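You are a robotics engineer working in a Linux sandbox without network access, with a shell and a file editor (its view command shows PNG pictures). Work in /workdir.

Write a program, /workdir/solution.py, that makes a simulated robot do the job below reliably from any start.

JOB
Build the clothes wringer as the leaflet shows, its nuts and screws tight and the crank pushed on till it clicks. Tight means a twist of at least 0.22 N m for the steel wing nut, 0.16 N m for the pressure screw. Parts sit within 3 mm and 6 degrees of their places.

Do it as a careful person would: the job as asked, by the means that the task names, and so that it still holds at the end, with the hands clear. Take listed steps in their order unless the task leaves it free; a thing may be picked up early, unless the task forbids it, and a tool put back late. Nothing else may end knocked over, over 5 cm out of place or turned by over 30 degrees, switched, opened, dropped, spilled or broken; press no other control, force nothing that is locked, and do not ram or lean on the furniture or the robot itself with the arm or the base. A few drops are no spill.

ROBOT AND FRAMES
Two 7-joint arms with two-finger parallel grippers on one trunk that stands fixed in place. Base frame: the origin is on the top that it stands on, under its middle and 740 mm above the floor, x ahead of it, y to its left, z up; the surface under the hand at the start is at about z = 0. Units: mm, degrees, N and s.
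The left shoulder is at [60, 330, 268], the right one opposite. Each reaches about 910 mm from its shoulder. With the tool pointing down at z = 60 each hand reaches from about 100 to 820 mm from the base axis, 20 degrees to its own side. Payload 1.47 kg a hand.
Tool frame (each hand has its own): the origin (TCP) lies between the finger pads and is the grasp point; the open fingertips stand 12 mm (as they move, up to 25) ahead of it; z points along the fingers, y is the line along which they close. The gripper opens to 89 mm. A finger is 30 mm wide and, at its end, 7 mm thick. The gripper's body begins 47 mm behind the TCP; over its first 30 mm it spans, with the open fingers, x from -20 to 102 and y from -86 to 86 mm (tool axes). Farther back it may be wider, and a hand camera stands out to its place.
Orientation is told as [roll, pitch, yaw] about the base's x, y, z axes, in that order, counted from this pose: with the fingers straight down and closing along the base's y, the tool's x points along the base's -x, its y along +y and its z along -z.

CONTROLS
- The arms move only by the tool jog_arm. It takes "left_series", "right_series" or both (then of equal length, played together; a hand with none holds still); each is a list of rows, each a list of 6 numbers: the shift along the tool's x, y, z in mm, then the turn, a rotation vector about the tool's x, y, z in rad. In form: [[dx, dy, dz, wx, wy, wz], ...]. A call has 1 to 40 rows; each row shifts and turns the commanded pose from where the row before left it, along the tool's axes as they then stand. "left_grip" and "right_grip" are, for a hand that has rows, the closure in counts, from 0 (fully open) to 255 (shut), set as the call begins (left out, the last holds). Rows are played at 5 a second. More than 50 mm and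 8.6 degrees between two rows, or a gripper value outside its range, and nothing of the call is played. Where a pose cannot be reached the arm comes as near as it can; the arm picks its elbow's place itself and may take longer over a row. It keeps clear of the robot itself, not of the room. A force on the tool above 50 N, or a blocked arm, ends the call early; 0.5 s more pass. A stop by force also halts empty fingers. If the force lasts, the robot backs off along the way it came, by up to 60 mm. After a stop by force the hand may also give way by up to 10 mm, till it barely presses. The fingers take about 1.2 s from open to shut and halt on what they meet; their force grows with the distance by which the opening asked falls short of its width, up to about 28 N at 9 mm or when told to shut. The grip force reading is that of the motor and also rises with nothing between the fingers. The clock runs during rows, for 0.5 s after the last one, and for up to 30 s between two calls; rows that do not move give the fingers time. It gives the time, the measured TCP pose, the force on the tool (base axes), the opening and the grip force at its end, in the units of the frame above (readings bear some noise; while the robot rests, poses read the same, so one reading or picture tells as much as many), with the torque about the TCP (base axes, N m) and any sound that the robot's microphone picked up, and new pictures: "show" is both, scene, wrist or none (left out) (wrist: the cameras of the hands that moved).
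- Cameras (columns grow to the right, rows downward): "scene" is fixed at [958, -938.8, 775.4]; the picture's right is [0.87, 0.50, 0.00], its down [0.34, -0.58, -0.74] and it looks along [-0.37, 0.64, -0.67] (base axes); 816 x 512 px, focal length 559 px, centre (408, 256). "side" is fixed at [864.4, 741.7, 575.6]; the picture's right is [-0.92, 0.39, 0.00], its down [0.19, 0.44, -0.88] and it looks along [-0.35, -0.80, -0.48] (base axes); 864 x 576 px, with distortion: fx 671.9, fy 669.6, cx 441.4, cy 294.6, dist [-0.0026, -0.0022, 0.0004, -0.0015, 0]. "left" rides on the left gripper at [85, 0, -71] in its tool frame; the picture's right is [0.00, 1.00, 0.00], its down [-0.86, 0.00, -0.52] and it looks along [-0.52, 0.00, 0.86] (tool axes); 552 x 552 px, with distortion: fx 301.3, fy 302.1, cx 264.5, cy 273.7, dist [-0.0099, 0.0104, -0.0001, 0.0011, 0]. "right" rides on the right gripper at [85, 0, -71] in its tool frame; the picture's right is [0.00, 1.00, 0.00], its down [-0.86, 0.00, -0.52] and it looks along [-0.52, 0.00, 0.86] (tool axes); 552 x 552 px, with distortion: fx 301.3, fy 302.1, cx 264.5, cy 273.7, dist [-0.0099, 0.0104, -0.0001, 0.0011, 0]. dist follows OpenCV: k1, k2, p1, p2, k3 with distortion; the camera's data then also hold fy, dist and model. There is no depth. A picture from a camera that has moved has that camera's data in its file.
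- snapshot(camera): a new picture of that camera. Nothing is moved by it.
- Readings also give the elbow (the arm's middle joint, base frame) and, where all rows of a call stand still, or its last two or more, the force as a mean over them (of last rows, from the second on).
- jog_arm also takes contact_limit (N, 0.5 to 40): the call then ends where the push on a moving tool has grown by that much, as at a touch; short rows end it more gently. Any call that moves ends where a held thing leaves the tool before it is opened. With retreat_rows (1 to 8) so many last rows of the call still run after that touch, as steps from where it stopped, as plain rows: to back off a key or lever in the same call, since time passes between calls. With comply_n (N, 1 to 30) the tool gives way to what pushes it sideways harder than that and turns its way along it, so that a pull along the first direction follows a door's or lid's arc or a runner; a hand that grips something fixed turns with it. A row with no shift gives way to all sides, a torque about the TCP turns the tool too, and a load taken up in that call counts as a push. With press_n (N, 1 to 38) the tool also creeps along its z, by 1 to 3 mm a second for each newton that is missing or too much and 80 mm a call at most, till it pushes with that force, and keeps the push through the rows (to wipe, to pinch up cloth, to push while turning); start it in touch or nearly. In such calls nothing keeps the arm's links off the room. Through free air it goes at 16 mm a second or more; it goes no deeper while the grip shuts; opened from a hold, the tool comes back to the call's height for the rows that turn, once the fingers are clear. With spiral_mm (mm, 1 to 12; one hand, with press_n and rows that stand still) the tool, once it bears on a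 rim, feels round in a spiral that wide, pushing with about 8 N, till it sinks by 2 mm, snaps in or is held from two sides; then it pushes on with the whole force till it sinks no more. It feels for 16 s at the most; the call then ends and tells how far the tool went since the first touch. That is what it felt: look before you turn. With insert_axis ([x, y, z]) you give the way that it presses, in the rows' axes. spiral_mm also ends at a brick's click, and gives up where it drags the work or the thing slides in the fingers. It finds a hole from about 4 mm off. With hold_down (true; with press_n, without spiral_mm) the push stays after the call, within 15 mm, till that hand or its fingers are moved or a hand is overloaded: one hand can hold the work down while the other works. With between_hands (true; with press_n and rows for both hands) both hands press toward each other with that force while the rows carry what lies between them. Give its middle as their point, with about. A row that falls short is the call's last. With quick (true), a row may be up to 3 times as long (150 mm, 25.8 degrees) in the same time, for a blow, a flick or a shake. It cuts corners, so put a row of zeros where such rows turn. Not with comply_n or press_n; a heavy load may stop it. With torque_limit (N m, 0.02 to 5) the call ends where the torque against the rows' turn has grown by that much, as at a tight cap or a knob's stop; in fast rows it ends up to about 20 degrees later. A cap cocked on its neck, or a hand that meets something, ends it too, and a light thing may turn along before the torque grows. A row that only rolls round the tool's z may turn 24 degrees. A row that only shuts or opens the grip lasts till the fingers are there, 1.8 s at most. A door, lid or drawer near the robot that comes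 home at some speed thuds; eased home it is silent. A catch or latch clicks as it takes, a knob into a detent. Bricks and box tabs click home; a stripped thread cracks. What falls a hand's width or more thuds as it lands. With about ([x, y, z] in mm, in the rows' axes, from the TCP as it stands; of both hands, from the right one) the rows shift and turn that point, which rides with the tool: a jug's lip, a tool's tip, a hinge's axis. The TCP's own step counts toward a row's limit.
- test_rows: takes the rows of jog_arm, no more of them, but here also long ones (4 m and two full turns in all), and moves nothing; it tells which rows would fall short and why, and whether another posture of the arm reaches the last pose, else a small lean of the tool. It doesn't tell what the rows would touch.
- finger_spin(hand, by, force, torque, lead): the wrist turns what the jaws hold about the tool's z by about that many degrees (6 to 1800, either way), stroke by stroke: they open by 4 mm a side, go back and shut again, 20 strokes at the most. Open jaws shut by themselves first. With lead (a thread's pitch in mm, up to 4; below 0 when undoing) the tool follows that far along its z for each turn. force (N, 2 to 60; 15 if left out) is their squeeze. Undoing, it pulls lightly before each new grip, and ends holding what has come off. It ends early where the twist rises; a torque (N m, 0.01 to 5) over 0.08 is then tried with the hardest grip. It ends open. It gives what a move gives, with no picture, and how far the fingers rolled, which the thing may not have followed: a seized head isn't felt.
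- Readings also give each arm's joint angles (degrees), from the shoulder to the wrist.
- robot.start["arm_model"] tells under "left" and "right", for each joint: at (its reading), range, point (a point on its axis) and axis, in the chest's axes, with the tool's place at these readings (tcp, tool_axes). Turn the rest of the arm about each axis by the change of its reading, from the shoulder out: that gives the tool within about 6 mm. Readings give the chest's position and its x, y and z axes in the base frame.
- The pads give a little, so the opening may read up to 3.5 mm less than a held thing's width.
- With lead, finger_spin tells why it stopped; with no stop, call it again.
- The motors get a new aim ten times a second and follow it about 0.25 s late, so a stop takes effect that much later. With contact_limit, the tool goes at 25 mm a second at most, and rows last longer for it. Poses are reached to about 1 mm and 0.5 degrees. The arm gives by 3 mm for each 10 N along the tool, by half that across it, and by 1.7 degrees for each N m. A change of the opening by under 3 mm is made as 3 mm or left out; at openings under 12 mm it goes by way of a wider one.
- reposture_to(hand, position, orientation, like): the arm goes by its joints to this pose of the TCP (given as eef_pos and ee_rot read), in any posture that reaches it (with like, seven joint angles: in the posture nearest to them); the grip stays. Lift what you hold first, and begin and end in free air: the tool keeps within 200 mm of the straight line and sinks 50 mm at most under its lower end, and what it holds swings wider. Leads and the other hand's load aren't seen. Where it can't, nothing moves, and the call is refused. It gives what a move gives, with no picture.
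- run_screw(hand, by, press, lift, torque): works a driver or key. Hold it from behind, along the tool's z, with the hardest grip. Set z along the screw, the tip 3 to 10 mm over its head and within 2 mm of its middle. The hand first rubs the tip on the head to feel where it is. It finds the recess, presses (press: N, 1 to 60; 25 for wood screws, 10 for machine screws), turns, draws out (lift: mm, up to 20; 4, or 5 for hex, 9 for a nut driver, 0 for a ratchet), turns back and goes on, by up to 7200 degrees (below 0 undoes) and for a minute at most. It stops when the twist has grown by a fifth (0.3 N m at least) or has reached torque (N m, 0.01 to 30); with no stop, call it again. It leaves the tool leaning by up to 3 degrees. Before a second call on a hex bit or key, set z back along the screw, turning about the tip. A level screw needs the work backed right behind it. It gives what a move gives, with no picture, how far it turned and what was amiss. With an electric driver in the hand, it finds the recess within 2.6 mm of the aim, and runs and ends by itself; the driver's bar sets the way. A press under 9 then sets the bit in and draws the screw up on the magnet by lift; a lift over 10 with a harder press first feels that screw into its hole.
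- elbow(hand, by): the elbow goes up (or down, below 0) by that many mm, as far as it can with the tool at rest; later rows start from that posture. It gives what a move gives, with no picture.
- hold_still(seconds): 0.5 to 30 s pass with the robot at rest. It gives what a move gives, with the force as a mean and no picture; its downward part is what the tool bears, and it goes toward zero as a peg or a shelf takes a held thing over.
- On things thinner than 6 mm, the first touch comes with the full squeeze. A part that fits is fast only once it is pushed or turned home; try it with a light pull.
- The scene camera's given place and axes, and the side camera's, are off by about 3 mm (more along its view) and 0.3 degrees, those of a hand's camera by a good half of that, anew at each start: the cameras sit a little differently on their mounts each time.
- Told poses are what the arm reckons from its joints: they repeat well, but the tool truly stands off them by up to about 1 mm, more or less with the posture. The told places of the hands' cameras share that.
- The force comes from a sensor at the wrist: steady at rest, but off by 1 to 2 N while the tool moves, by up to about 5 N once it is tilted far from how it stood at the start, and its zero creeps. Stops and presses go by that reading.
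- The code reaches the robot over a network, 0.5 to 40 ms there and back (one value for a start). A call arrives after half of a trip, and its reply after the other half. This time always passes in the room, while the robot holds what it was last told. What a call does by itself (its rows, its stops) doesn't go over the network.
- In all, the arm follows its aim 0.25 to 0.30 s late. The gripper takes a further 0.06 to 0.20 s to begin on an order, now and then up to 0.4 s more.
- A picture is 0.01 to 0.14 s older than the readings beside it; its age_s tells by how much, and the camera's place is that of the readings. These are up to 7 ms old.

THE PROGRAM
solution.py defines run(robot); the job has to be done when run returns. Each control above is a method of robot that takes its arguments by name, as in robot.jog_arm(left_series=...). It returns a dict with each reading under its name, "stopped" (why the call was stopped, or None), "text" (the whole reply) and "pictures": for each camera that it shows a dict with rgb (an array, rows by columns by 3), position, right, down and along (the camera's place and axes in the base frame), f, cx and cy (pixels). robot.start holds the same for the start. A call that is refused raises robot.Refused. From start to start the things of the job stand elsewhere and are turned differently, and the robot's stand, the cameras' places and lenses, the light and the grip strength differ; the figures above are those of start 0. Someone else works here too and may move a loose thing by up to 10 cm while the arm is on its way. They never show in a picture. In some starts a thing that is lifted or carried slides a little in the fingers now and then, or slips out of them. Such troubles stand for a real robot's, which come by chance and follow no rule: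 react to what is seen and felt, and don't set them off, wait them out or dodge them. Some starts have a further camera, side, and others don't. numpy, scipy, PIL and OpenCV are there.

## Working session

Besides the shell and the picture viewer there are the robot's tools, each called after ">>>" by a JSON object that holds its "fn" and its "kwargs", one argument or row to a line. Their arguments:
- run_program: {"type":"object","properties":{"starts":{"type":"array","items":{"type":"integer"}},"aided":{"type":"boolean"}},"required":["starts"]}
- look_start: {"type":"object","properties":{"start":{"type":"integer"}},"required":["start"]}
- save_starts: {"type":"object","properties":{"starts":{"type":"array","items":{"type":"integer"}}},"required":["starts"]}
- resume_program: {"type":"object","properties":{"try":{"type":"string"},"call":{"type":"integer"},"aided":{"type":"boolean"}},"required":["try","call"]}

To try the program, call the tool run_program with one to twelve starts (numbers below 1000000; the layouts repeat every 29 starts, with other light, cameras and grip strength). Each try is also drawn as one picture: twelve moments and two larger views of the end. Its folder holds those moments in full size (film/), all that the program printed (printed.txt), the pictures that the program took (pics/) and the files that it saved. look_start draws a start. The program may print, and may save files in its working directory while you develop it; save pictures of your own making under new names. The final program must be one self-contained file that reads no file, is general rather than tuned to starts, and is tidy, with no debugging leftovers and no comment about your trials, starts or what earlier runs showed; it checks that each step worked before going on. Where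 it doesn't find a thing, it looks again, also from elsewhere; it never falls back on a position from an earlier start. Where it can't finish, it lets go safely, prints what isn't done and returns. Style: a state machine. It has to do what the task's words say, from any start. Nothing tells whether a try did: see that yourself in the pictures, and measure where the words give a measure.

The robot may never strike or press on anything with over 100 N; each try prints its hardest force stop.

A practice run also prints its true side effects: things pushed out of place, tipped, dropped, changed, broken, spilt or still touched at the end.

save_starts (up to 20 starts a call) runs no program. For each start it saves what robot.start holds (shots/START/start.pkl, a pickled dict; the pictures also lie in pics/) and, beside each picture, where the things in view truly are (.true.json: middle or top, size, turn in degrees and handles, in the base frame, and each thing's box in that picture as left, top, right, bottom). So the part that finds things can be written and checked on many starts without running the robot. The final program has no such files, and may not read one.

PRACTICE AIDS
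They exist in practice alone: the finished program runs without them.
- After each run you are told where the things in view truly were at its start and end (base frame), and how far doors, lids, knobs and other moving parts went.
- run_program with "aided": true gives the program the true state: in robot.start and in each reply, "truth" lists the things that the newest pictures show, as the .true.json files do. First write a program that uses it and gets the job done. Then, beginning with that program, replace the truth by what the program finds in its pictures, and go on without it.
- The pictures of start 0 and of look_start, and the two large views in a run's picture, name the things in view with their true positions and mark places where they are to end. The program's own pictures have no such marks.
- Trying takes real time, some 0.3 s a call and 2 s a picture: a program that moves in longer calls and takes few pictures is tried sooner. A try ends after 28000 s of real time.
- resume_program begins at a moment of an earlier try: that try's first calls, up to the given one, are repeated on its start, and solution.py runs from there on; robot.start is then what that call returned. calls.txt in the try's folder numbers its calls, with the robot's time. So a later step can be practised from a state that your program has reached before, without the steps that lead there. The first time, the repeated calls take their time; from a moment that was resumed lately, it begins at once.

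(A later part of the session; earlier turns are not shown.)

```bash
cd /workdir/dev; cat p60_plan.py
```

```text
# ---------------------------------------------------------------- how parts are taken and where they go

@dataclass
class Grip:
    """The tool's pose in a part's axes, the part's width there, and how reluctantly the grip is chosen."""
    pose: np.ndarray
    width: float
    cost: float


def grips(closing, width, places, pitches=(0,), rolls=(0,)):
    """Grips closing along the part's x or y, for each (offset, fingertip height, cost), pitch and roll."""
    aside, found = np.cross(Z, closing), []
    for (offset, height, cost), pitch, roll, sign in itertools.product(places, pitches, rolls, SIDES):
        for side, way in itertools.product(SIDES if offset else (1,), SIDES if pitch else (1,)):
            fingers = rot(closing, way * pitch) @ -Z
            axes = np.array([np.cross(sign * closing, fingers), sign * closing, fingers]).T
            tip = aside * side * offset + Z * (height + 15.5 * np.sin(np.radians(pitch)))
            tool = pose(rotation=rot(aside, roll)) @ pose(tip - fingers * fingertip(width), axes)
            hidden = offset and inverse(tool)[0, 3] < 0
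            found.append(Grip(tool, width, cost + pitch / 12 + 0.6 * hidden))
    return found


def crank_grips():
    """The crank is held by its arm, aslant, so that it can be turned from lying to hanging.

    Held from straight above, it can only be laid elsewhere.
    """
    aslant = [((0, along, 0), grip) for along, pitch in ((32, 30), (34, 38), (36, 45), (38, 52))
              for grip in grips(X, 10, [(0, -7, along / 30 - pitch / 12)], (pitch,)) if grip.pose[1, 2] > 0]
    straight = [((0, 40, 0), grip) for grip in grips(X, 10, [(0, -6, 2)], rolls=(9, -9))]
    straight += [((36, 70.3, 0), grip) for grip in grips(Y, 22, [(0, -6, 3)])]
    return [Grip(pose(middle) @ grip.pose, grip.width, grip.cost) for middle, grip in aslant + straight]


@dataclass
class Kind:
    """A sort of thing: how many there are, how it lies and looks, and how it can be held."""
    count: int
    rests: tuple
    period: float
    usual: float
    doubt: np.ndarray
    grips: list

    @property
    def lyings(self):
        return [pose((0, 0, rest)) for rest in self.rests]


ROLLER_GRIPS = grips(Y, 40, [(22, -9, 0), (30, -9, 0.5), (0, -9, 0)], (0, 14))
KINDS = {
    'frame': Kind(1, (0,), 180, 0.46, spread(12, 5, 0.7, 0.2, 0.2, 1.5), []),
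    'beam': Kind(1, (22, 10), 180, 1.0, spread(5, 3, 2, 2, 0.7, 1), grips(Y, 54, [(20, -5, 0), (0, -5, 0.3)], (0, 10))),
    'board': Kind(2, (20, 8), 180, 0.88, spread(6, 4, 3, 7, 2, 1.5),
                  grips(Y, 45.6, [(20, -7.5, 0), (0, -7.5, 0.3), (40, -7.5, 1)], rolls=(13.5, -13.5))
                  + grips(Y, 44, [(0, -4.5, 1), (25, -4.5, 1.5), (0, -2.5, 2), (50, -3.5, 2.5), (80, -3.5, 4)])),
    'bar': Kind(1, (20, 8), 180, 0.77, spread(5, 3, 2, 2, 0.7, 1), grips(Y, 32, [(20, -6, 0), (0, -6, 0.3), (0, -3, 1.5)], (0, 10))),
    'crank roller': Kind(1, (24,), 360, 0.63, spread(6, 3, 1.5, 0.01, 0.7, 1), ROLLER_GRIPS),
    'plain roller': Kind(1, (24,), 180, 0.78, spread(6, 3, 1.5, 0.01, 0.7, 1), ROLLER_GRIPS),
    'pan': Kind(1, (14,), 180, 0.55, spread(6, 3, 1.5, 1, 0.7, 1), grips(Y, 50, [(22, -1, 0), (22, 3, 1)], (0, 10))),
    'crank': Kind(1, (14.7,), 360, 0.6, spread(3, 3, 1, 1, 1, 2), crank_grips()),
    'saddle': Kind(2, (18,), 180, 0.41, spread(2.5, 2.5, 1, 1.5, 1.5, 5),
                   grips(X, 33, [(15, -8, 0), (0, -8, 0.5)], (0, 12)) + grips(X, 8, [(0, 3, 2)]) + grips(Y, 8, [(0, 3, 2)])),
    'bearing': Kind(2, (14,), 180, 0.42, spread(2.5, 2.5, 1, 1.5, 1.5, 5), grips(X, 33, [(15, 1, 0), (0, 1, 1)], (0, 12))),
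    'screw': Kind(2, (4,), 180, 0.42, spread(3, 3, 1, 1, 1, 6), grips(Y, 7.4, [(0, 36, 0)])),
    'nut': Kind(2, (4,), 180, 0.43, spread(2, 2, 1, 1, 1, 7), grips(Y, 3.5, [(0, 11, 0)])),
    'spring': Kind(2, (4,), 1, 0.63, spread(2, 2, 1, 1, 1, 0.01),
                   grips(X, 17.5, [(0, 17.5, 0)]) + grips(Y, 17.5, [(0, 17.5, 0)])),
}


@dataclass
class Step:
    """A leaflet step for one part or, if it is not lasting, a step that only lays the part down.

    goals: the poses, in the frame's axes, at which the hand may leave the part.
    rims: how far out from there, along the way in, the part passes edges on which it can catch.
    play: by how much it may be off along x and y and still pass them.
    lands: how near to its goal it has to come before it bears on something.
    fall: from how high it may be let slide home where the hand can't follow it.
    twist, pitch: the torque that makes it tight, and how far it sinks with a turn.
    """
    name: str
    kind: str
    goals: list
    rims: tuple
    play: tuple
    lands: float = 2.5
    fall: float = 0.0
    twist: float = 0.0
    pitch: float = 0.0
    lasting: bool = True

    @property
    def long(self):
        return bool(np.ptp(SHAPES[self.kind].corners) > 150)

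    @property
    def aslant(self):
        return self.lasting and self.kind in ('board', 'crank')

    def axes(self, goal):
        """Turns the part's axes so that z points back along the way in; a tipped board comes in half as slanted."""
        if self.aslant and self.kind == 'crank':
            return pose(rotation=rot(Y, 90))
        return pose(rotation=rot(unit(np.cross(Z, goal[2, :3])), tilt_of(goal) / (2 if self.aslant else 1)))

    def before(self, goal, height):
        """A goal drawn back along the way in."""
        return goal @ pose(self.axes(goal)[:3, 2] * height)

    def standoff(self, tool):
        """From where the hand comes to a pose at the frame, and to where it leaves."""
        return tool @ pose((0, 0, -55)) if self.aslant else shifted(tool, Z * 25)


def turned(x, y, z, by):
    return [flat(x, y, z, yaw) for yaw in range(0, 360, by)]


def tipped_board(side):
    """A board goes onto its pins tipped outward over the brackets' ends, to make room for the hand."""
    return [pose((0, side * 52.2, 72 + 15.8 * np.tan(np.radians(tip))), rot(X, -side * tip)) @ goal
            for tip in (20, 21, 22) for goal in turned(0, 0, 6, 180)]


def laying_down(step, place):
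    return Step(step.name, step.kind, [place], (22,), (2, 2), lands=6, lasting=False)


ENDS = (('right', -1), ('left', 1))
BEAM_SEAT = pose((0, 0, 192))
STEPS = [
    Step('drip pan', 'pan', turned(0, 0, 22, 180), (172, 4), (2, 2)),
    *[Step(f'{name} bearing', 'bearing', turned(end * POST, 0, 66, 180), (128, 124.5), (0.8, 0.8), fall=80)
      for name, end in ENDS],
    Step('plain roller', 'plain roller', turned(0, 0, 70, 180), (134, 26, 11), (1.5, 1.2)),
    Step('crank roller', 'crank roller', turned(0, 0, 110, 360), (94, 88, 80, 74), (1.5, 0.8)),
    *[Step(f'{name} saddle', 'saddle', turned(end * POST, 0, 136.3, 180), (61.7, 57.7), (0.8, 0.6), fall=52)
      for name, end in ENDS],
    *[Step(f'{name} spring', 'spring', turned(end * POST, 0, 138, 30), (46,), (3, 3), fall=35)
      for name, end in ENDS],
    Step('pressure bar', 'bar', turned(0, 0, 168.5, 180), (21.5,), (1, 0.6), lands=4),
    Step('top beam', 'beam', turned(0, 0, 192, 180), (24,), (0.7, 0.7), lands=3),
    *[Step(f'{name} wing nut', 'nut', turned(end * POST, -end * 20, 200, 30), (8,), (1, 1),
           lands=15, twist=0.22, pitch=1.0) for name, end in ENDS],
    *[Step(f'{name} pressure screw', 'screw', turned(end * 58, 0, 175, 30), (25, 8), (1, 1),
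           lands=17, twist=0.16, pitch=1.25) for name, end in ENDS],
    *[Step(f'{name} feed board', 'board', tipped_board(side), (8,), (1, 1)) for name, side in (('near', 1), ('far', -1))],
    Step('crank', 'crank', [pose((171, 0, 110), rot(X, swing - 90)) for swing in (0, 8, 16, 24, 32)], (10.6,), (0.8, 0.8),
         lands=3),
]


@dataclass(eq=False)
class Thing:
    """Something that has been seen, in these views. Once it is built in, `seat` is its pose in the frame's axes."""
    kind: str
    pose: np.ndarray
    seat: np.ndarray = None
    views: tuple = ()

    @property
    def shape(self):
        return SHAPES[self.kind]


@dataclass
class Plan:
    """Which arm takes a part by which grip, opened how wide, to which goal, and how far above it lets go."""
    arm: object
    grip: Grip
    opening: float
    goal: np.ndarray
    release: float


def clearance(shape, where, others):
    """The least gap between a shape and the others, negative where they overlap; at most 8 mm."""
    least = 8.0
    for other, there in others:
        for a, b, into in ((shape, other, inverse(there) @ where), (other, shape, inverse(where) @ there)):
            points = apply(into, a.skin)
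            points = points[np.all((points > b.low - least) & (points < b.high + least), 1)]
            if len(points):
                least = min(least, float(b.depth(points).min()))
    return least


class Bench:
    """What is known of the table: the frame, the parts and the room around them.

    doubted: sightings that came to nothing.
    failed: poses of the tool at which a grip did not work out.
    """

    def __init__(self):
        self.frame, self.things, self.trays, self.doubted, self.failed = np.eye(4), [], {}, [], []

    def set_frame(self, frame):
        self.frame = frame
        for thing in self.things:
            if thing.seat is not None:
                thing.pose = frame @ thing.seat

    def loose(self, kind=None):
        return [thing for thing in self.things if thing.seat is None and kind in (None, thing.kind)]

    def missing(self):
        kinds = [thing.kind for thing in self.things] + ['frame']
        return [kind for kind, sort in KINDS.items() if kinds.count(kind) < sort.count]

    def built(self, but=None):
        return [(thing.shape, thing.pose) for thing in self.things if thing.seat is not None and thing is not but]

    def wringer(self, but=None):
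        return [(FRAME, self.frame)] + self.built(but)

    def solids(self, but=None):
        return [(FRAME, self.frame)] + [(thing.shape, thing.pose) for thing in self.things if thing is not but]

    def tray_solids(self):
        return [(LARGE_TRAY if side else SMALL_TRAY, where) for side, where in self.trays.items()]

    def ill_luck(self, tool):
        """A cost for gripping where, and as, it has failed before."""
        return sum(1 + (angle < 20) for distance, angle in (gap(tool, other) for other in self.failed) if distance < 15)

    def hidden(self, thing, eye):
        """The share of a thing's edges that the wringer hides from an eye."""
        points = apply(thing.pose, thing.shape.seen(apply(inverse(thing.pose), eye))[0])
        return float(np.mean(np.any([shape.blocks(apply(inverse(where), eye), apply(inverse(where), points), 0.3)
                                     for shape, where in self.wringer(thing)], 0)))

    def add_tray(self, view, side, centre):
        """Fits a tray to the blue in a picture: a large one on either side, the small one ahead."""
        axis, shape = np.arange(-230.0, 231), LARGE_TRAY if side else SMALL_TRAY
        ground = np.dstack([*np.meshgrid(centre[0] + axis, centre[1] + axis), np.full((461, 461), 14.0)])
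        blue, brush = (sample(view.paint('blue'), view.project(ground)) > 0.5).astype(np.uint8), np.ones((3, 3))
        blue = cv2.morphologyEx(cv2.morphologyEx(blue, cv2.MORPH_CLOSE, brush), cv2.MORPH_OPEN, brush)
        for outline in cv2.findContours(blue, cv2.RETR_EXTERNAL, cv2.CHAIN_APPROX_SIMPLE)[0]:
            middle, size, yaw = cv2.minAreaRect(outline)
            if np.allclose(sorted(size), sorted(2 * shape.high[:2]), atol=20):
                self.trays[side] = flat(*(np.add(centre, middle) - 230), 0, wrap(yaw, 90) + 180 * (side < 0))

    def leaflet(self, points):
        """The height of the room that is left to the leaflet on its stand, beside and behind the frame."""
        foot = min(self.frame[0, 3] - 110, 340)
        beside = (points[:, 1] > self.frame[1, 3] - 30) & (points[:, 0] > 90)
        return np.where(beside, np.clip((foot - points[:, 0]) * 1.8, 0, 275), 0)

    def ceiling(self, points):
        """The height above which points can be moved about freely."""
        x, y, _ = np.abs(apply(inverse(self.frame), points)).T
        peak = max(where[2, 3] + shape.high[2] + (45 if shape is SHAPES['beam'] else 20)
                   for shape, where in self.wringer())
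        top = np.where((x < 160) & (y < 55), peak, np.where((x < 250) & (y < 100), 135, 75))
        return np.maximum(top, self.leaflet(points + (-20, 20, 0)) + 15)

    def room_for(self, tool, opening, but, margin):
        """Whether the hand at this pose keeps clear of the table, the room and all parts but one."""
        hand = hand_shape(int(round(opening)))
        skin = apply(tool, hand.skin)
        if np.any(skin[:, 2] < self.leaflet(skin) + 1.5) or skin[:, 1].max() > self.frame[1, 3] + 620:
            return False
        return clearance(hand, tool, self.solids(but) + self.tray_solids()) > margin

    def sightings(self, view, kinds, centre, half_span):
        """The likeliest poses of some kinds of thing in a picture, each with its likeness as a share of the usual."""
        found, others = [], self.wringer()
        for kind in kinds:
            sort, shape = KINDS[kind], SHAPES[kind]
            for lying in sort.lyings:
                for score, guess in sweep(view, shape, lying, centre, half_span, sort.period, 6):
                    if score > 0.1 and not self.leaflet(guess[None, :3, 3]) > 25:
                        where, likely = track(view, shape, guess, sort.doubt, others)
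                        shown = np.mean(view.shows(apply(where, shape.skin), others))
                        doubts = sum(other.kind == kind and gap(other.pose, where)[0] < 12 for other in self.doubted)
                        likely *= min(1.0, 0.3 + shown) * 0.65 ** doubts / sort.usual
                        found.append((likely, Thing(kind, where, views=(view,))))
        return found

    def measure(self, thing, view):
        """Fits a loose part to a new picture and, unless it has moved, to the earlier ones; gives its likeness."""
        sort, others = KINDS[thing.kind], self.solids(thing)
        alone, jointly = (track(view, thing.shape, thing.pose, sort.doubt, others, earlier)
                          for earlier in ((), thing.views))
        moved = alone[1] > jointly[1] + 0.2 * sort.usual
        where, likely = alone if moved else jointly
        if likely > 0.5 * sort.usual:
            thing.pose, thing.views = where, (view,) if moved else (*thing.views[-2:], view)
            self.settle(thing)
        return likely / sort.usual

    def settle(self, thing):
        """A part that is seen about level with the table, or a tray's floor, ribs or rim, is taken to lie on it."""
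        shape, doubt = thing.shape, np.minimum(KINDS[thing.kind].doubt, spread(9, 9, 0.1, 0.1, 0.1, 9))

        def miss(level):
            return np.abs(apply(level, shape.corners) - apply(thing.pose, shape.corners))[:, 2].max()

        *levels, on_rim = (flat(*thing.pose[:2, 3], floor - shape.low[2], yaw_of(thing.pose))
                           for floor in (0, TRAY_FLOOR, TRAY_RIBS, TRAY_RIM))
        levels = [level for level in levels if clearance(shape, shifted(level, Z), self.tray_solids()) > -0.5]
        level = min(levels or [on_rim], key=miss)
        if miss(level) < 3 + np.ptp(shape.corners) / 100 / len(thing.views) ** 2:
            thing.pose = refine(thing.views, shape, level, level, doubt, self.solids(thing), (4, 3, 2.5, 2))

    def review(self, view):
        """Forgets the loose parts that a picture no longer shows where they were."""
        for thing in self.loose():
            shown = np.mean(view.shows(apply(thing.pose, thing.shape.corners), self.wringer()))
            if shown > 0.9 and self.measure(thing, view) < 0.5:
                self.things.remove(thing)

    def take_in(self, sightings):
        """Adds the sightings that are still missing and overlap nothing known: clear ones and plain kinds first."""
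        def rank(sighting):
            return sighting[0] < 0.75, list(KINDS).index(sighting[1].kind), -sighting[0]

        for likely, thing in sorted(sightings, key=rank):
            if thing.kind in self.missing() and likely > 0.6 and not self.occupied(thing):
                self.things.append(thing)
                self.settle(thing)

    def occupied(self, thing):
        def within(a, here, b, there):
            points = apply(inverse(there) @ here, a.skin)
            inside = np.all((points[:, :2] > b.low[:2]) & (points[:, :2] < b.high[:2]), 1)
            return np.mean(inside & (b.depth(points) < 5))
        return any(max(within(thing.shape, thing.pose, *other), within(*other, thing.shape, thing.pose)) > 0.15
                   for other in self.solids(thing))


def strain(arm, tool):
    """How awkward a pose is: far out, across the table, leaning back toward the wall, or near the wrist's stop."""
    wound = arm.chain.winding(tool)
    across = max(0.0, -np.sign(arm.chain.shoulder[1]) * tool[1, 3])
    cramped = max(0.0, 460 - np.hypot(*(apply(tool, (0, 0, -247)) - arm.chain.shoulder)[:2])) * (arm.side == 'left')
    far = max(0.0, arm.chain.stretch(tool) - 0.8)
    return (far * 12) ** 2 + across / 200 + cramped / 60 + (abs(wound - 180) / 160) ** 4


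def parting_opening(grip):
    return max(grip.width + 6, 13.0)


def hover(arm, tool):
    """Where the hand waits over a grip: drawn in toward the shoulder if the arm is nearly stretched."""
    above = shifted(tool @ pose((0, 0, -30)), Z * 70)
    inward = unit((arm.chain.shoulder - above[:3, 3]) * (1, 1, 0))
    return shifted(above, inward * 650 * max(0.0, arm.chain.stretch(above) - 0.95))


def pick_opening(bench, arm, thing, grip):
    """The widest useful opening with which the hand gets at a part by this grip, or None."""
    tool = thing.pose @ grip.pose
    way = [tool, tool @ pose((0, 0, -30)), shifted(tool @ pose((0, 0, -30)), Z * 35), hover(arm, tool)]
    if tool[2, 2] > -0.55 or any(arm.chain.solve(at) is None for at in (way[0], way[-1])):
        return None
    for spare in (14, 10, 6) if bench.room_for(tool, grip.width, thing, 1.2) else ():
        opening = float(np.clip(grip.width + spare, 13, 88))
        if all(bench.room_for(at, opening, thing, 1.2) for at in way):
            return opening
    return None


def release_height(bench, arm, thing, grip, goal, step):
    """The least height above a goal at which the hand can let go of the part, or None."""
    def tool(height):
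        return bench.frame @ step.before(goal, height) @ grip.pose

    def free(at, opening=parting_opening(grip)):
        return bench.room_for(at, opening, thing, 1.2)

    outside = step.standoff(tool(step.rims[0] + 4))
    if outside[2, 2] > -0.55 or any(arm.chain.solve(at) is None for at in (outside, tool(0))):
        return None
    if step.twist and not 290 < arm.chain.winding(outside) < 335:
        return None
    for lift in np.arange(0, step.fall + 1, 1.0 if step.fall < 40 else 3.0):
        if free(tool(lift)):
            opening = grip.width if step.aslant else parting_opening(grip)
            clear = all(free(tool(height), opening) for height in np.arange(step.rims[0] + 6, lift, -15))
            return float(lift) if clear and free(outside) and free(shifted(outside, Z * 40)) else None
    return None


def make_plan(bench, arms, things, step):
    """The easiest way to take one of the parts straight to its place: the part and the plan, or None."""
    options = []
    for thing, arm, grip in itertools.product(things, arms, KINDS[step.kind].grips):
        taking = grip.cost + strain(arm, thing.pose @ grip.pose) + bench.ill_luck(thing.pose @ grip.pose)
        options += [(taking + strain(arm, bench.frame @ goal @ grip.pose) + tilt_of(inverse(step.goals[0]) @ goal) / 6,
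                     thing, arm, grip, goal) for goal in step.goals]
    best, lowest, openings = None, np.inf, {}
    for cost, thing, arm, grip, goal in sorted(options, key=lambda option: option[0]):
        if cost >= lowest:
            break
        key = thing, arm, id(grip)
        if key not in openings:
            openings[key] = pick_opening(bench, arm, thing, grip)
        release = openings[key] and release_height(bench, arm, thing, grip, goal, step)
        if release is not None:
            cost += release / 25 + (grip.width + 14 - openings[key]) / 6
            if cost < lowest:
                best, lowest = (thing, Plan(arm, grip, openings[key], goal, release)), cost
    return best


def resting_places(bench, kind):
    """Where a part can be laid down to be taken anew: on a tray's ribs, between them, or on the table."""
    shape, trays = SHAPES[kind], [(side, tray) for side, tray in sorted(bench.trays.items()) if side]
    foot, size = pose(-np.r_[(shape.low + shape.high)[:2] / 2, shape.low[2]]), np.ptp(shape.corners)
    if kind == 'board':
        return [tray @ flat(0, y, TRAY_RIBS, yaw) @ foot for side, tray in trays
                for y in ((37, -32) if side > 0 else (100,)) for yaw in (0, 180)]
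    if size > 150:
        return [flat(*(bench.frame[:2, 3] - (150, 200)), 0, yaw) @ foot for yaw in (90, 270)]
    return [tray @ flat(x, y, TRAY_FLOOR, yaw) @ foot for _, tray in trays for y in (38, -40)
            for x in ((0, 45, -45) if size < 60 else (0,)) for yaw in range(0, max(KINDS[kind].period, 90), 90)]


def make_detour(bench, arms, things, step):
    """A step that lays one of the parts down where it can be taken to its place, with the part and the plan."""
    for thing in things:
        for place in resting_places(bench, thing.kind):
            if clearance(thing.shape, place, bench.solids(thing)) > 5:
                detour = laying_down(step, inverse(bench.frame) @ place)
                found, now, thing.pose = make_plan(bench, arms, [thing], detour), thing.pose, place
                helps = found and make_plan(bench, arms, [thing], step)
                thing.pose = now
                if helps:
                    return detour, *found
    return None
```

```bash
cd /workdir/dev; cat p30_parts.py p40_vision.py
```

```text
# ---------------------------------------------------------------- the kit

POST = 118.0
SIDES = (1, -1)
TRAY_FLOOR, TRAY_RIBS, TRAY_RIM = 4.0, 14.0, 16.0


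def frame_shape():
    solids = [box((-140, 140), (-75, 75), (0, 12), 'green')]
    for end in SIDES:
        thick = (end * POST - 12, end * POST + 12)
        solids += [box((-90, 90), (end * 27, end * 31), (12, 16), 'green'),
                   box(thick, (-13, 13), (12, 56), 'green'),
                   Cylinder((end * POST, -end * 20), 3, 2, 184, 208)]
        for side in SIDES:
            wing = [(side * 27, 72), (side * 68, 72), (side * 68, 65), (side * 27, 25)]
            solids += [box(thick, (side * 13, side * 27), (12, 184), 'green'),
                       Prism(wing, 0, end * POST - 6, end * POST + 6, 'green'),
                       Cylinder((end * POST, side * 53), 2.5, 2, 72, 82)]
    return Shape(solids, rounding=1.8)


def pan_shape():
    walls = [box((-104, 104), (side * 23.1, side * 24.6), (-10, 10), 'grey') for side in SIDES]
    walls += [box((side * 102.5, side * 104), (-23.1, 23.1), (-10, 10), 'grey') for side in SIDES]
    return Shape(walls + [box((-102.5, 102.5), (-23.1, 23.1), (-10, -8.5), 'grey')], rounding=0.5)


def bearing_shape():
    solids = [box((-12.8, 12.8), (-6, 6), (-10, -0.7), 'brass')]
    for side in SIDES:
        solids.append(box((-12.8, 12.8), (side * 6, side * 12.2), (-10, 10), 'brass'))
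        for end in SIDES:
            solids.append(box((end * 12.8, end * 16.5), (side * 6, side * 19), (-6.5, 10), 'brass'))
        solids.append(box((side * 12.8, side * 16.5), (-6, 6), (-6.5, -0.7), 'brass'))
    return Shape(solids, spacing=3, rounding=1.3)


def saddle_shape():
    flanges = [box((end * 12.8, end * 16.5), (-19, 19), (-10, 0.3), 'brown') for end in SIDES]
    return Shape([box((-12.8, 12.8), (-12.4, 12.4), (-14, 0.3), 'brown'), Cylinder((0, 0), 4, 2, 0.3, 13, 'brown')]
                 + flanges, spacing=3, rounding=0.8)


def roller_shape(cranked):
    solids = [Cylinder((0, 0), 20, 0, -100, 100, 'white')]
    for end in SIDES:
        if cranked:
            solids += [Cylinder((0, 0), 14, 0, end * 100, end * 104.5, 'brass'),
                       Cylinder((0, 0), 12.2, 0, end * 107, end * 129, 'brass')]
        solids.append(Cylinder((0, 0), 5, 0, end * 100, 163 if cranked and end > 0 else end * 136))
    return Shape(solids, rounding=2.5)


def plank_shape(half_width, half_height, holes):
    marks = [hole(x, y, side * half_height, radius, side) for x, y, radius in holes for side in SIDES]
    return Shape([box((-130, 130), (-half_width, half_width), (-half_height, half_height), 'wood')], marks)


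def bar_shape():
    tongues = [box((end * 105, end * 130), (-12.4, 12.4), (-6, 6), 'green') for end in SIDES]
    return Shape([box((-105, 105), (-16, 16), (-6, 6), 'green')] + tongues)


def spring_shape():
    return Shape([Cylinder((0, 0), 8.4, 2, 0, 24)], [hole(0, 0, 23, 5.9), hole(0, 0, 1, 5.9, -1)], 3, 1.5,
                 ring_of('dark', 3.3, 22.5) + ring_of('steel', 7.2, 23))


def nut_shape():
    wings = [Prism([(3, side * 8), (12, side * 18), (19, side * 18), (19, side * 13), (8, side * 5)], 1, -1.75, 1.75)
             for side in SIDES]
    spots = [('steel', (side * x, 0, x + 2)) for side in SIDES for x in (10, 12, 14, 16)]
    return Shape([Cylinder((0, 0), 8, 2, 0, 8)] + wings, [hole(0, 0, 8, 3)], 2, spots=spots + ring_of('steel', 5.5, 8))


def screw_shape():
    return Shape([box((-18, 18), (-3.7, 3.7), (32, 50), 'red'), Cylinder((0, 0), 8, 2, 24.5, 32, 'red'),
                  Cylinder((0, 0), 4, 2, 0, 24.5)], spacing=3, rounding=1.0)


def crank_shape():
    return Shape([Cylinder((0, 0), 10.6, 0, -18.6, 6.3, 'green'), box((-5, 5), (10, 75.3), (-5, 5), 'green'),
                  Cylinder((70.3, 0), 11, 0, 5.5, 66, 'orange')], spacing=4)


def tray_shape(x, y, ribs=()):
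    walls = [box((-x, x), (side * (y - 4.5), side * y), (0, TRAY_RIM)) for side in SIDES]
    walls += [box((side * (x - 4.5), side * x), (-y, y), (0, TRAY_RIM)) for side in SIDES]
    return Shape(walls + [box((-x, x), (-y, y), (0, TRAY_FLOOR)), *ribs])


FRAME = frame_shape()
LARGE_TRAY = tray_shape(165, 140, [box((end * 80, end * 88), (87, 129), (0, TRAY_RIBS)) for end in SIDES])
SMALL_TRAY = tray_shape(62, 144.5)
SHAPES = {
    'frame': FRAME,
    'pan': pan_shape(),
    'bearing': bearing_shape(),
    'plain roller': roller_shape(False),
    'crank roller': roller_shape(True),
    'saddle': saddle_shape(),
    'spring': spring_shape(),
    'bar': bar_shape(),
    'beam': plank_shape(27, 8, [(end * POST, -end * 20, 3.5) for end in SIDES] + [(end * 58, 0, 4.2) for end in SIDES]),
    'nut': nut_shape(),
    'screw': screw_shape(),
    'board': plank_shape(22, 6, [(end * POST, 0, 3.6) for end in SIDES]),
    'crank': crank_shape(),
}


# ---------------------------------------------------------------- the hand

CAMERA = pose((85, 0, -71), np.array([[0, 1, 0], [-0.8557, 0, -0.5175], [-0.5175, 0, 0.8557]]).T)


def fingertip(opening):
    """How far the fingertips stand ahead of the tool's origin."""
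    return float(np.sqrt(55 ** 2 - (opening / 2 - 9) ** 2) - 30.04)


def closure(opening):
    return int(round(np.interp(opening, (0, 3.2, 7.6, 16, 26, 36.8, 46.8, 58, 68, 78.8, 88.8),
                               (255, 245, 230, 210, 180, 150, 120, 90, 60, 30, 0))))


@functools.lru_cache(maxsize=None)
def hand_shape(opening, whole=True):
    """The gripper at an opening in whole mm; if not whole, only as much as its own camera sees."""
    tip, pad = fingertip(opening), opening / 2
    knuckle = np.interp(opening, (0, 33, 44, 89), (53, 67, 70.5, 87))
    solids = [box((-28, 28), (-48, 48), (-85, -45)) if whole else box((-24, 24), (-90, 90), (-85, -49.5))]
    for side in SIDES:
        link = [(side * pad, tip - 40), (side * (pad + 22), tip - 40), (side * (pad + 30), tip - 55), (0, -50)]
        solids += [box((-15.5, 15.5), (side * pad, side * (pad + 7)), (tip - 11, tip)),
                   box((-15.5, 15.5), (side * pad, side * (pad + 14)), (tip - 40, tip - 11)),
                   Prism(link[:3] + [(side * min(pad + 4, 20), -47)], 0, -15, 15),
                   box((-8, 8), (side * 30, side * knuckle), (tip - 78, tip - 58))]
    if whole:
        solids += [box((-37, 37), (-48, 48), (-120, -85)), Cylinder((0, 0), 46, 2, -285, -120),
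                   box((-57, -31), (-16, 16), (-118, -80)), box((75, 112), (-13, 13), (-96, -62)),
                   box((28, 75), (-13, 13), (-110, -80))]
    return Shape(solids)
# ---------------------------------------------------------------- pictures

# Each paint as ranges of log(red / green), log(green / blue) and brightness.
PAINTS = {
    'green': ((-0.8, -0.22), (0.05, 0.42), (20, 200)),
    'wood': ((-0.02, 0.22), (0.1, 0.48), (120, 300)),
    'white': ((-0.06, 0.12), (-0.06, 0.24), (90, 300)),
    'grey': ((-0.2, 0.06), (-0.2, 0.12), (40, 300)),
    'steel': ((-0.18, 0.14), (-0.25, 0.25), (50, 300)),
    'dark': ((-2.0, 2.0), (-2.0, 2.0), (0, 85)),
    'brass': ((-0.02, 0.24), (0.04, 1.5), (60, 300)),
    'brown': ((0.26, 0.55), (0.22, 0.75), (55, 235)),
    'orange': ((0.33, 0.7), (0.2, 0.65), (90, 300)),
    'red': ((0.45, 2.0), (-0.15, 0.2), (70, 300)),
    'blue': ((-0.9, -0.12), (-0.95, -0.22), (25, 300)),
}


def sample(image, pixels):
    spots = np.asarray(pixels, np.float32).reshape(-1, pixels.shape[-2], 2)
    values = cv2.remap(image, spots[..., 0], spots[..., 1], cv2.INTER_LINEAR)
    return values.reshape(pixels.shape[:-1] + image.shape[2:])


def edge_field(tone, blur, faint):
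    """Edge directions as doubled angles, of length near 1 wherever the contrast is clear."""
    smooth = cv2.GaussianBlur(tone, (0, 0), blur)
    gx, gy = (cv2.Sobel(smooth, cv2.CV_32F, *order, scale=blur / 8) for order in ((1, 0), (0, 1)))
    terms = np.dstack([np.sum(gx * gx - gy * gy, 2), np.sum(2 * gx * gy, 2), np.sum(gx * gx + gy * gy, 2)])
    terms = cv2.GaussianBlur(terms, (0, 0), 0.7 * blur)
    around = cv2.GaussianBlur(terms[..., 2], (0, 0), 1.5 * blur)
    field = terms[..., :2] / (0.6 * terms[..., 2] + 0.4 * around + faint ** 2)[..., None]
    return 1.3 * field - 0.8 * cv2.GaussianBlur(field, (0, 0), 3 * blur)


def balance(tangents):
    """Weights that keep a few short edges from being outvoted by many parallel ones."""
    weights = np.sum((unit(tangents) @ unit(tangents).T) ** 8, 1) ** -0.6
    return weights / weights.sum()


class View:
    """A hand camera's picture, freed of distortion, and where it was taken."""

    def __init__(self, picture, opening, mount, shift):
        left, _, right = np.linalg.svd(np.array([picture['right'], picture['down'], picture['along']]).T)
        self.told = shift @ pose(picture['position'], left @ right)
        self.pose, self.tool = self.told @ mount, self.told @ inverse(CAMERA)
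        self.focal, self.centre = picture['f'], np.array([picture['cx'], picture['cy']]) - 0.5
        lens, ideal = (np.array([[self.focal, 0, self.centre[0]], [0, fy, self.centre[1]], [0, 0, 1]])
                       for fy in (picture.get('fy', self.focal), self.focal))
        self.size = np.array(picture['rgb'].shape[1::-1])
        maps = cv2.initUndistortRectifyMap(lens, np.asarray(picture.get('dist', np.zeros(5)), float), None, ideal,
                                           tuple(map(int, self.size)), cv2.CV_32FC1)
        self.rgb = cv2.remap(np.asarray(picture['rgb'], np.float32), *maps, cv2.INTER_LINEAR,
                             borderMode=cv2.BORDER_REPLICATE)
        self.tone = np.sqrt(self.rgb * 255)
        self.smooth = cv2.GaussianBlur(self.tone, (0, 0), 0.7)
        self.hand = hand_shape(int(np.clip(round(opening), 0, 89)), whole=False)
        self.cache = {}

    def field(self, blur):
        if blur not in self.cache:
            self.cache[blur] = edge_field(self.tone, blur, 3.0)
        return self.cache[blur]

    def paint(self, name):
        """For each pixel, from 0 to 1, how well it agrees with a paint."""
        if name not in self.cache:
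            smooth = cv2.GaussianBlur(self.rgb, (0, 0), 1.0) + 2
            red, green, blue = np.log(smooth).transpose(2, 0, 1)
            measures = zip((red - green, green - blue, smooth.max(2)), PAINTS[name], (0.08, 0.1, 25))
            self.cache[name] = np.prod([np.clip(1 + np.minimum(value - low, high - value) / soft, 0, 1)
                                        for value, (low, high), soft in measures], 0).astype(np.float32)
        return self.cache[name]

    def pixels(self, local):
        return self.focal * local[..., :2] / np.maximum(local[..., 2:], 1.0) + self.centre

    def project(self, points):
        return self.pixels(apply(inverse(self.pose), points))

    def shows(self, points, others=()):
        """Which points lie in the picture with neither the hand nor the other things before them."""
        pixels = self.project(points)
        shown = (apply(inverse(self.pose), points)[:, 2] > 25) & np.all((pixels > 5) & (pixels < self.size - 6), 1)
        for (shape, where), margin in zip([(self.hand, self.tool), *others], itertools.chain([2.0], itertools.repeat(0.3))):
            if shown.any():
                into = inverse(where)
                shown[shown] = ~shape.blocks(apply(into, self.pose[:3, 3]), apply(into, points[shown]), margin)
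        return shown

    def edges(self, shape, where, others=()):
        """The shape's visible edge points and tangents, in its own axes."""
        eye = apply(inverse(where), self.pose[:3, 3])
        points, tangents = shape.seen(eye)
        shown = self.shows(apply(where, points), others)
        shown &= np.abs(np.sum(unit(points - eye) * unit(tangents), 1)) < 0.97
        return points[shown], tangents[shown]

    def agreement(self, points, tangents, poses, blur):
        """For each pose of a thing, how well the picture's edges run along its edges, at best 1."""
        local = inverse(self.pose) @ poses
        turned = local[:, :3, :3].transpose(0, 2, 1)
        spots, ways = points @ turned + local[:, None, :3, 3], tangents @ turned
        dx, dy = np.moveaxis(ways[..., :2] - spots[..., :2] / spots[..., 2:] * ways[..., 2:], -1, 0)
        field = sample(self.field(blur), self.pixels(spots))
        along = (field[..., 0] * (dy * dy - dx * dx) - 2 * field[..., 1] * dx * dy) / (dx * dx + dy * dy + 1e-9)
        return along @ balance(tangents)

    def colour(self, shape, where, others=()):
        """How well the picture shows the thing's paints where it would be."""
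        points = apply(where, shape.inner)
        shown = self.shows(points, others)
        if not shown.any():
            return 0.5
        pixels, paints = self.project(points[shown]), shape.paints[shown]
        shares = [sample(self.paint(paint), pixels[paints == paint]).mean() for paint in set(paints)]
        return float(np.prod(shares) ** (1 / len(shares)))

    def constraints(self, shape, where, reach, others=()):
        """Rows that tie small moves of the thing and of the camera to the edges found within reach (px)."""
        points, tangents = self.edges(shape, where, others)
        if len(points) < 6:
            return np.zeros((0, 12)), np.zeros(0)
        local = inverse(self.pose) @ where
        spots, ways = apply(local, points), tangents @ local[:3, :3].T
        slope = spots[:, :2] / spots[:, 2:]
        along = unit(ways[:, :2] - slope * ways[:, 2:])
        across = np.c_[-along[:, 1], along[:, 0]]
        steps = np.arange(-reach - 1, reach + 1.01, 0.5)
        line = self.pixels(spots)[:, None] + steps[:, None] * across[:, None]
        profile = sum(sample(self.smooth, line + shift * along[:, None]) for shift in (-1, 0, 1)) / 3
        contrast = np.linalg.norm(profile[:, 2:] - profile[:, :-2], axis=2)
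        before, here, after = contrast[:, :-2], contrast[:, 1:-1], contrast[:, 2:]
        peaks = np.where((here >= before) & (here > after), here * np.exp(-0.8 * (steps[2:-2] / reach) ** 2), 0)
        best = np.arange(len(points)), peaks.argmax(1)
        bend = np.minimum(before[best] - 2 * here[best] + after[best], -1e-6)
        offset = steps[2:-2][best[1]] + np.clip(0.25 * (before[best] - after[best]) / bend, -0.5, 0.5)
        weight = np.clip((np.where(peaks[best] > 0, here[best], 0) - 3) / 10, 0, 1)
        weight *= np.clip(1 - (offset / (reach + 0.5)) ** 2, 0, 1) ** 2 / (1 + (offset / max(0.5, reach / 3)) ** 2)
        weight = np.sqrt(weight * min(1.0, 60 / len(points))) / 0.5
        pull = self.focal / spots[:, 2:] * np.c_[across, -np.sum(across * slope, 1)]
        own = pull @ local[:3, :3]
        return np.c_[own, np.cross(points, own), -pull, -np.cross(spots, pull)] * weight[:, None], offset * weight


def spread(x, y, z, roll, pitch, yaw):
    """How uncertain a pose is along and about its own axes, from mm and degrees."""
    return np.r_[x, y, z, np.radians([roll, pitch, yaw])]


def twists(steps):
    poses = np.tile(np.eye(4), (len(steps), 1, 1))
    poses[:, :3, 3], poses[:, :3, :3] = steps[:, :3], Rotation.from_rotvec(steps[:, 3:]).as_matrix()
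    return poses


def align(views, shape, where, doubt, others=()):
    """Searches the poses about a guess for the one whose edges agree best with the pictures."""
    sights = []
    for view in views:
        points, tangents = view.edges(shape, where, others)
        every = len(points) // 120 + 1
        if len(points) >= 8:
            sights.append(functools.partial(view.agreement, points[::every], tangents[::every]))
    if not sights:
        return where
    found, random = [], np.random.default_rng(0)
    for stages in (((2.5, 1.0, 700), (2.5, 0.4, 300), (1.0, 0.2, 300), (1.0, 0.08, 200)),
                   ((1.0, 1.2, 2500), (1.0, 0.3, 700), (1.0, 0.1, 300))):
        parents = np.zeros((1, 6))
        for blur, scale, count in stages:
            steps = np.vstack([parents, parents[random.integers(len(parents), size=count)]
                               + random.normal(size=(count, 6)) * scale])
            poses = where @ twists(steps * doubt)
            scores = np.mean([agreement(poses, blur) for agreement in sights], 0) - 0.006 * np.sum(steps ** 2, 1)
            parents = steps[np.argsort(-scores)[:16]]
        found.append((scores.max(), poses[scores.argmax()]))
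    return max(found, key=lambda best: best[0])[1]


def refine(views, shape, where, prior, doubt, others=(), reaches=(2.5, 2.0, 1.5, 1.5)):
    """Fits a pose to the edges in the pictures, drawn toward a prior of the given doubt."""
    for reach in reaches:
        normal, right = np.diag(doubt ** -2.0), -untwist(inverse(prior) @ where) / doubt ** 2
        for view in views:
            rows, offsets = view.constraints(shape, where, reach, others)
            normal, right = normal + rows[:, :6].T @ rows[:, :6], right + rows[:, :6].T @ offsets
        where = where @ twist(np.linalg.solve(normal, right))
    return where


def likeness(view, shape, where, others=()):
    """From 0 to 1, how much the picture shows this thing at this pose; None if it is mostly out of sight."""
    points, tangents = view.edges(shape, where, others)
    if len(points) < np.clip(0.2 * len(shape.seen(apply(inverse(where), view.pose[:3, 3]))[0]), 8, 40):
        return None
    edges = float(view.agreement(points, tangents, where[None], 1.0)[0])
    return edges * (0.5 + 0.5 * view.colour(shape, where, others)) if len(shape.inner) else edges


def track(view, shape, guess, doubt, others=(), earlier=()):
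    """The pose near a guess at which a picture and earlier ones show the thing, and its likeness there."""
    views = [*earlier, view]
    where = refine(views, shape, align(views, shape, guess, doubt, others), guess, doubt, others)
    return where, likeness(view, shape, where, others) or 0.0


def calibrate(views, frame, others=()):
    """Fits a camera's seat on its hand together with the frame's pose, from pictures taken all round."""
    mount, level = np.zeros(6), flat(*frame[:2, 3], 0, yaw_of(frame))
    doubt = np.r_[spread(20, 20, 0.4, 0.1, 0.1, 5), spread(1.5, 1.5, 2.2, 0.2, 0.2, 0.2)]
    for reach in (5, 4, 3, 2.5, 2, 1.5, 1.5):
        normal, right = np.diag(doubt ** -2.0), -np.r_[untwist(inverse(level) @ frame), mount] / doubt ** 2
        for view in views:
            view.pose = view.told @ twist(mount)
            rows, offsets = view.constraints(FRAME, frame, reach, others)
            normal, right = normal + rows.T @ rows, right + rows.T @ offsets
        step = np.linalg.solve(normal, right)
        frame, mount = frame @ twist(step[:6]), mount + step[6:]
    for view in views:
        view.pose = view.told @ twist(mount)
    return twist(mount), frame


def sweep(view, shape, lying, centre, half_span, period, count):
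    """Slides and turns the thing's outline over a top view of the table; gives the poses that agree best."""
    points, tangents = shape.seen(apply(inverse(lying), (0, 0, 1e4)))
    points, tangents = apply(lying, points), tangents @ lying[:3, :3].T
    lengths = np.linalg.norm(tangents[:, :2], axis=1)
    nearness = np.exp(-((points[:, 2, None] - points[:, 2]) / 6) ** 2)
    height = points[np.argmax(nearness @ lengths), 2]
    level = (lengths > 0.3) & (np.abs(points[:, 2] - height) < 12)
    weights = balance(tangents[level, :2]) * np.sqrt(lengths[level])
    points, tangents = points[level, :2] @ (1, 1j), unit(tangents[level, :2]) @ (1, 1j)
    inner = apply(lying, shape.inner)[:, :2] @ (1, 1j)
    radius = np.abs(points).max()
    cell = float(np.clip(radius / 16, 1.0, 2.5))
    size = cv2.getOptimalDFTSize(int(2 * (half_span + radius) / cell))
    axis = (np.arange(size) - size // 2) * cell
    ground = np.dstack([*np.meshgrid(centre[0] + axis, centre[1] + axis), np.full((size, size), height)])
    pixels = view.project(ground)
    inside = cv2.erode(np.all((pixels > 2) & (pixels < view.size - 3), 2).astype(np.uint8), np.ones((7, 7)))
    field = edge_field(sample(view.smooth, pixels), 1.0, 4.0) * inside[..., None]
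    layers = [(fft.fft2(field[..., 0] + 1j * field[..., 1]), points, -tangents ** 2 * weights / weights.sum(), 2)]
    for paint in set(shape.paints):
        mine = inner[shape.paints == paint]
        layers.append((fft.fft2(sample(view.paint(paint), pixels) - 1), mine, np.full(len(mine), 0.5 / len(inner)), 0))
    yaws = np.linspace(0, period, max(1, int(np.radians(period) * radius / (2.5 * cell))), endpoint=False)
    scores = np.empty((len(yaws), size, size), np.float32)
    for index, turn in enumerate(np.exp(1j * np.radians(yaws))):
        total = 0
        for spectrum, spots, weights, power in layers:
            stamp, cells = np.zeros((size, size), np.complex64), np.round(spots * turn / cell)
            np.add.at(stamp, (cells.imag.astype(int), cells.real.astype(int)), weights * turn ** power)
            total = total + spectrum * np.conj(fft.fft2(stamp))
        scores[index] = fft.ifft2(total).real
    scores[:, np.abs(axis) > half_span] = scores[:, :, np.abs(axis) > half_span] = -1
    found, near = [], int(np.ceil(max(5.0, 0.15 * radius) / cell))
    for _ in range(count):
        index, row, column = np.unravel_index(scores.argmax(), scores.shape)
        found.append((float(scores[index, row, column]), flat(*ground[row, column, :2], 0, yaws[index]) @ lying))
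        scores[np.abs(wrap(yaws - yaws[index], period)) < 25,
               max(row - near, 0):row + near + 1, max(column - near, 0):column + near + 1] = -1
    return found
```

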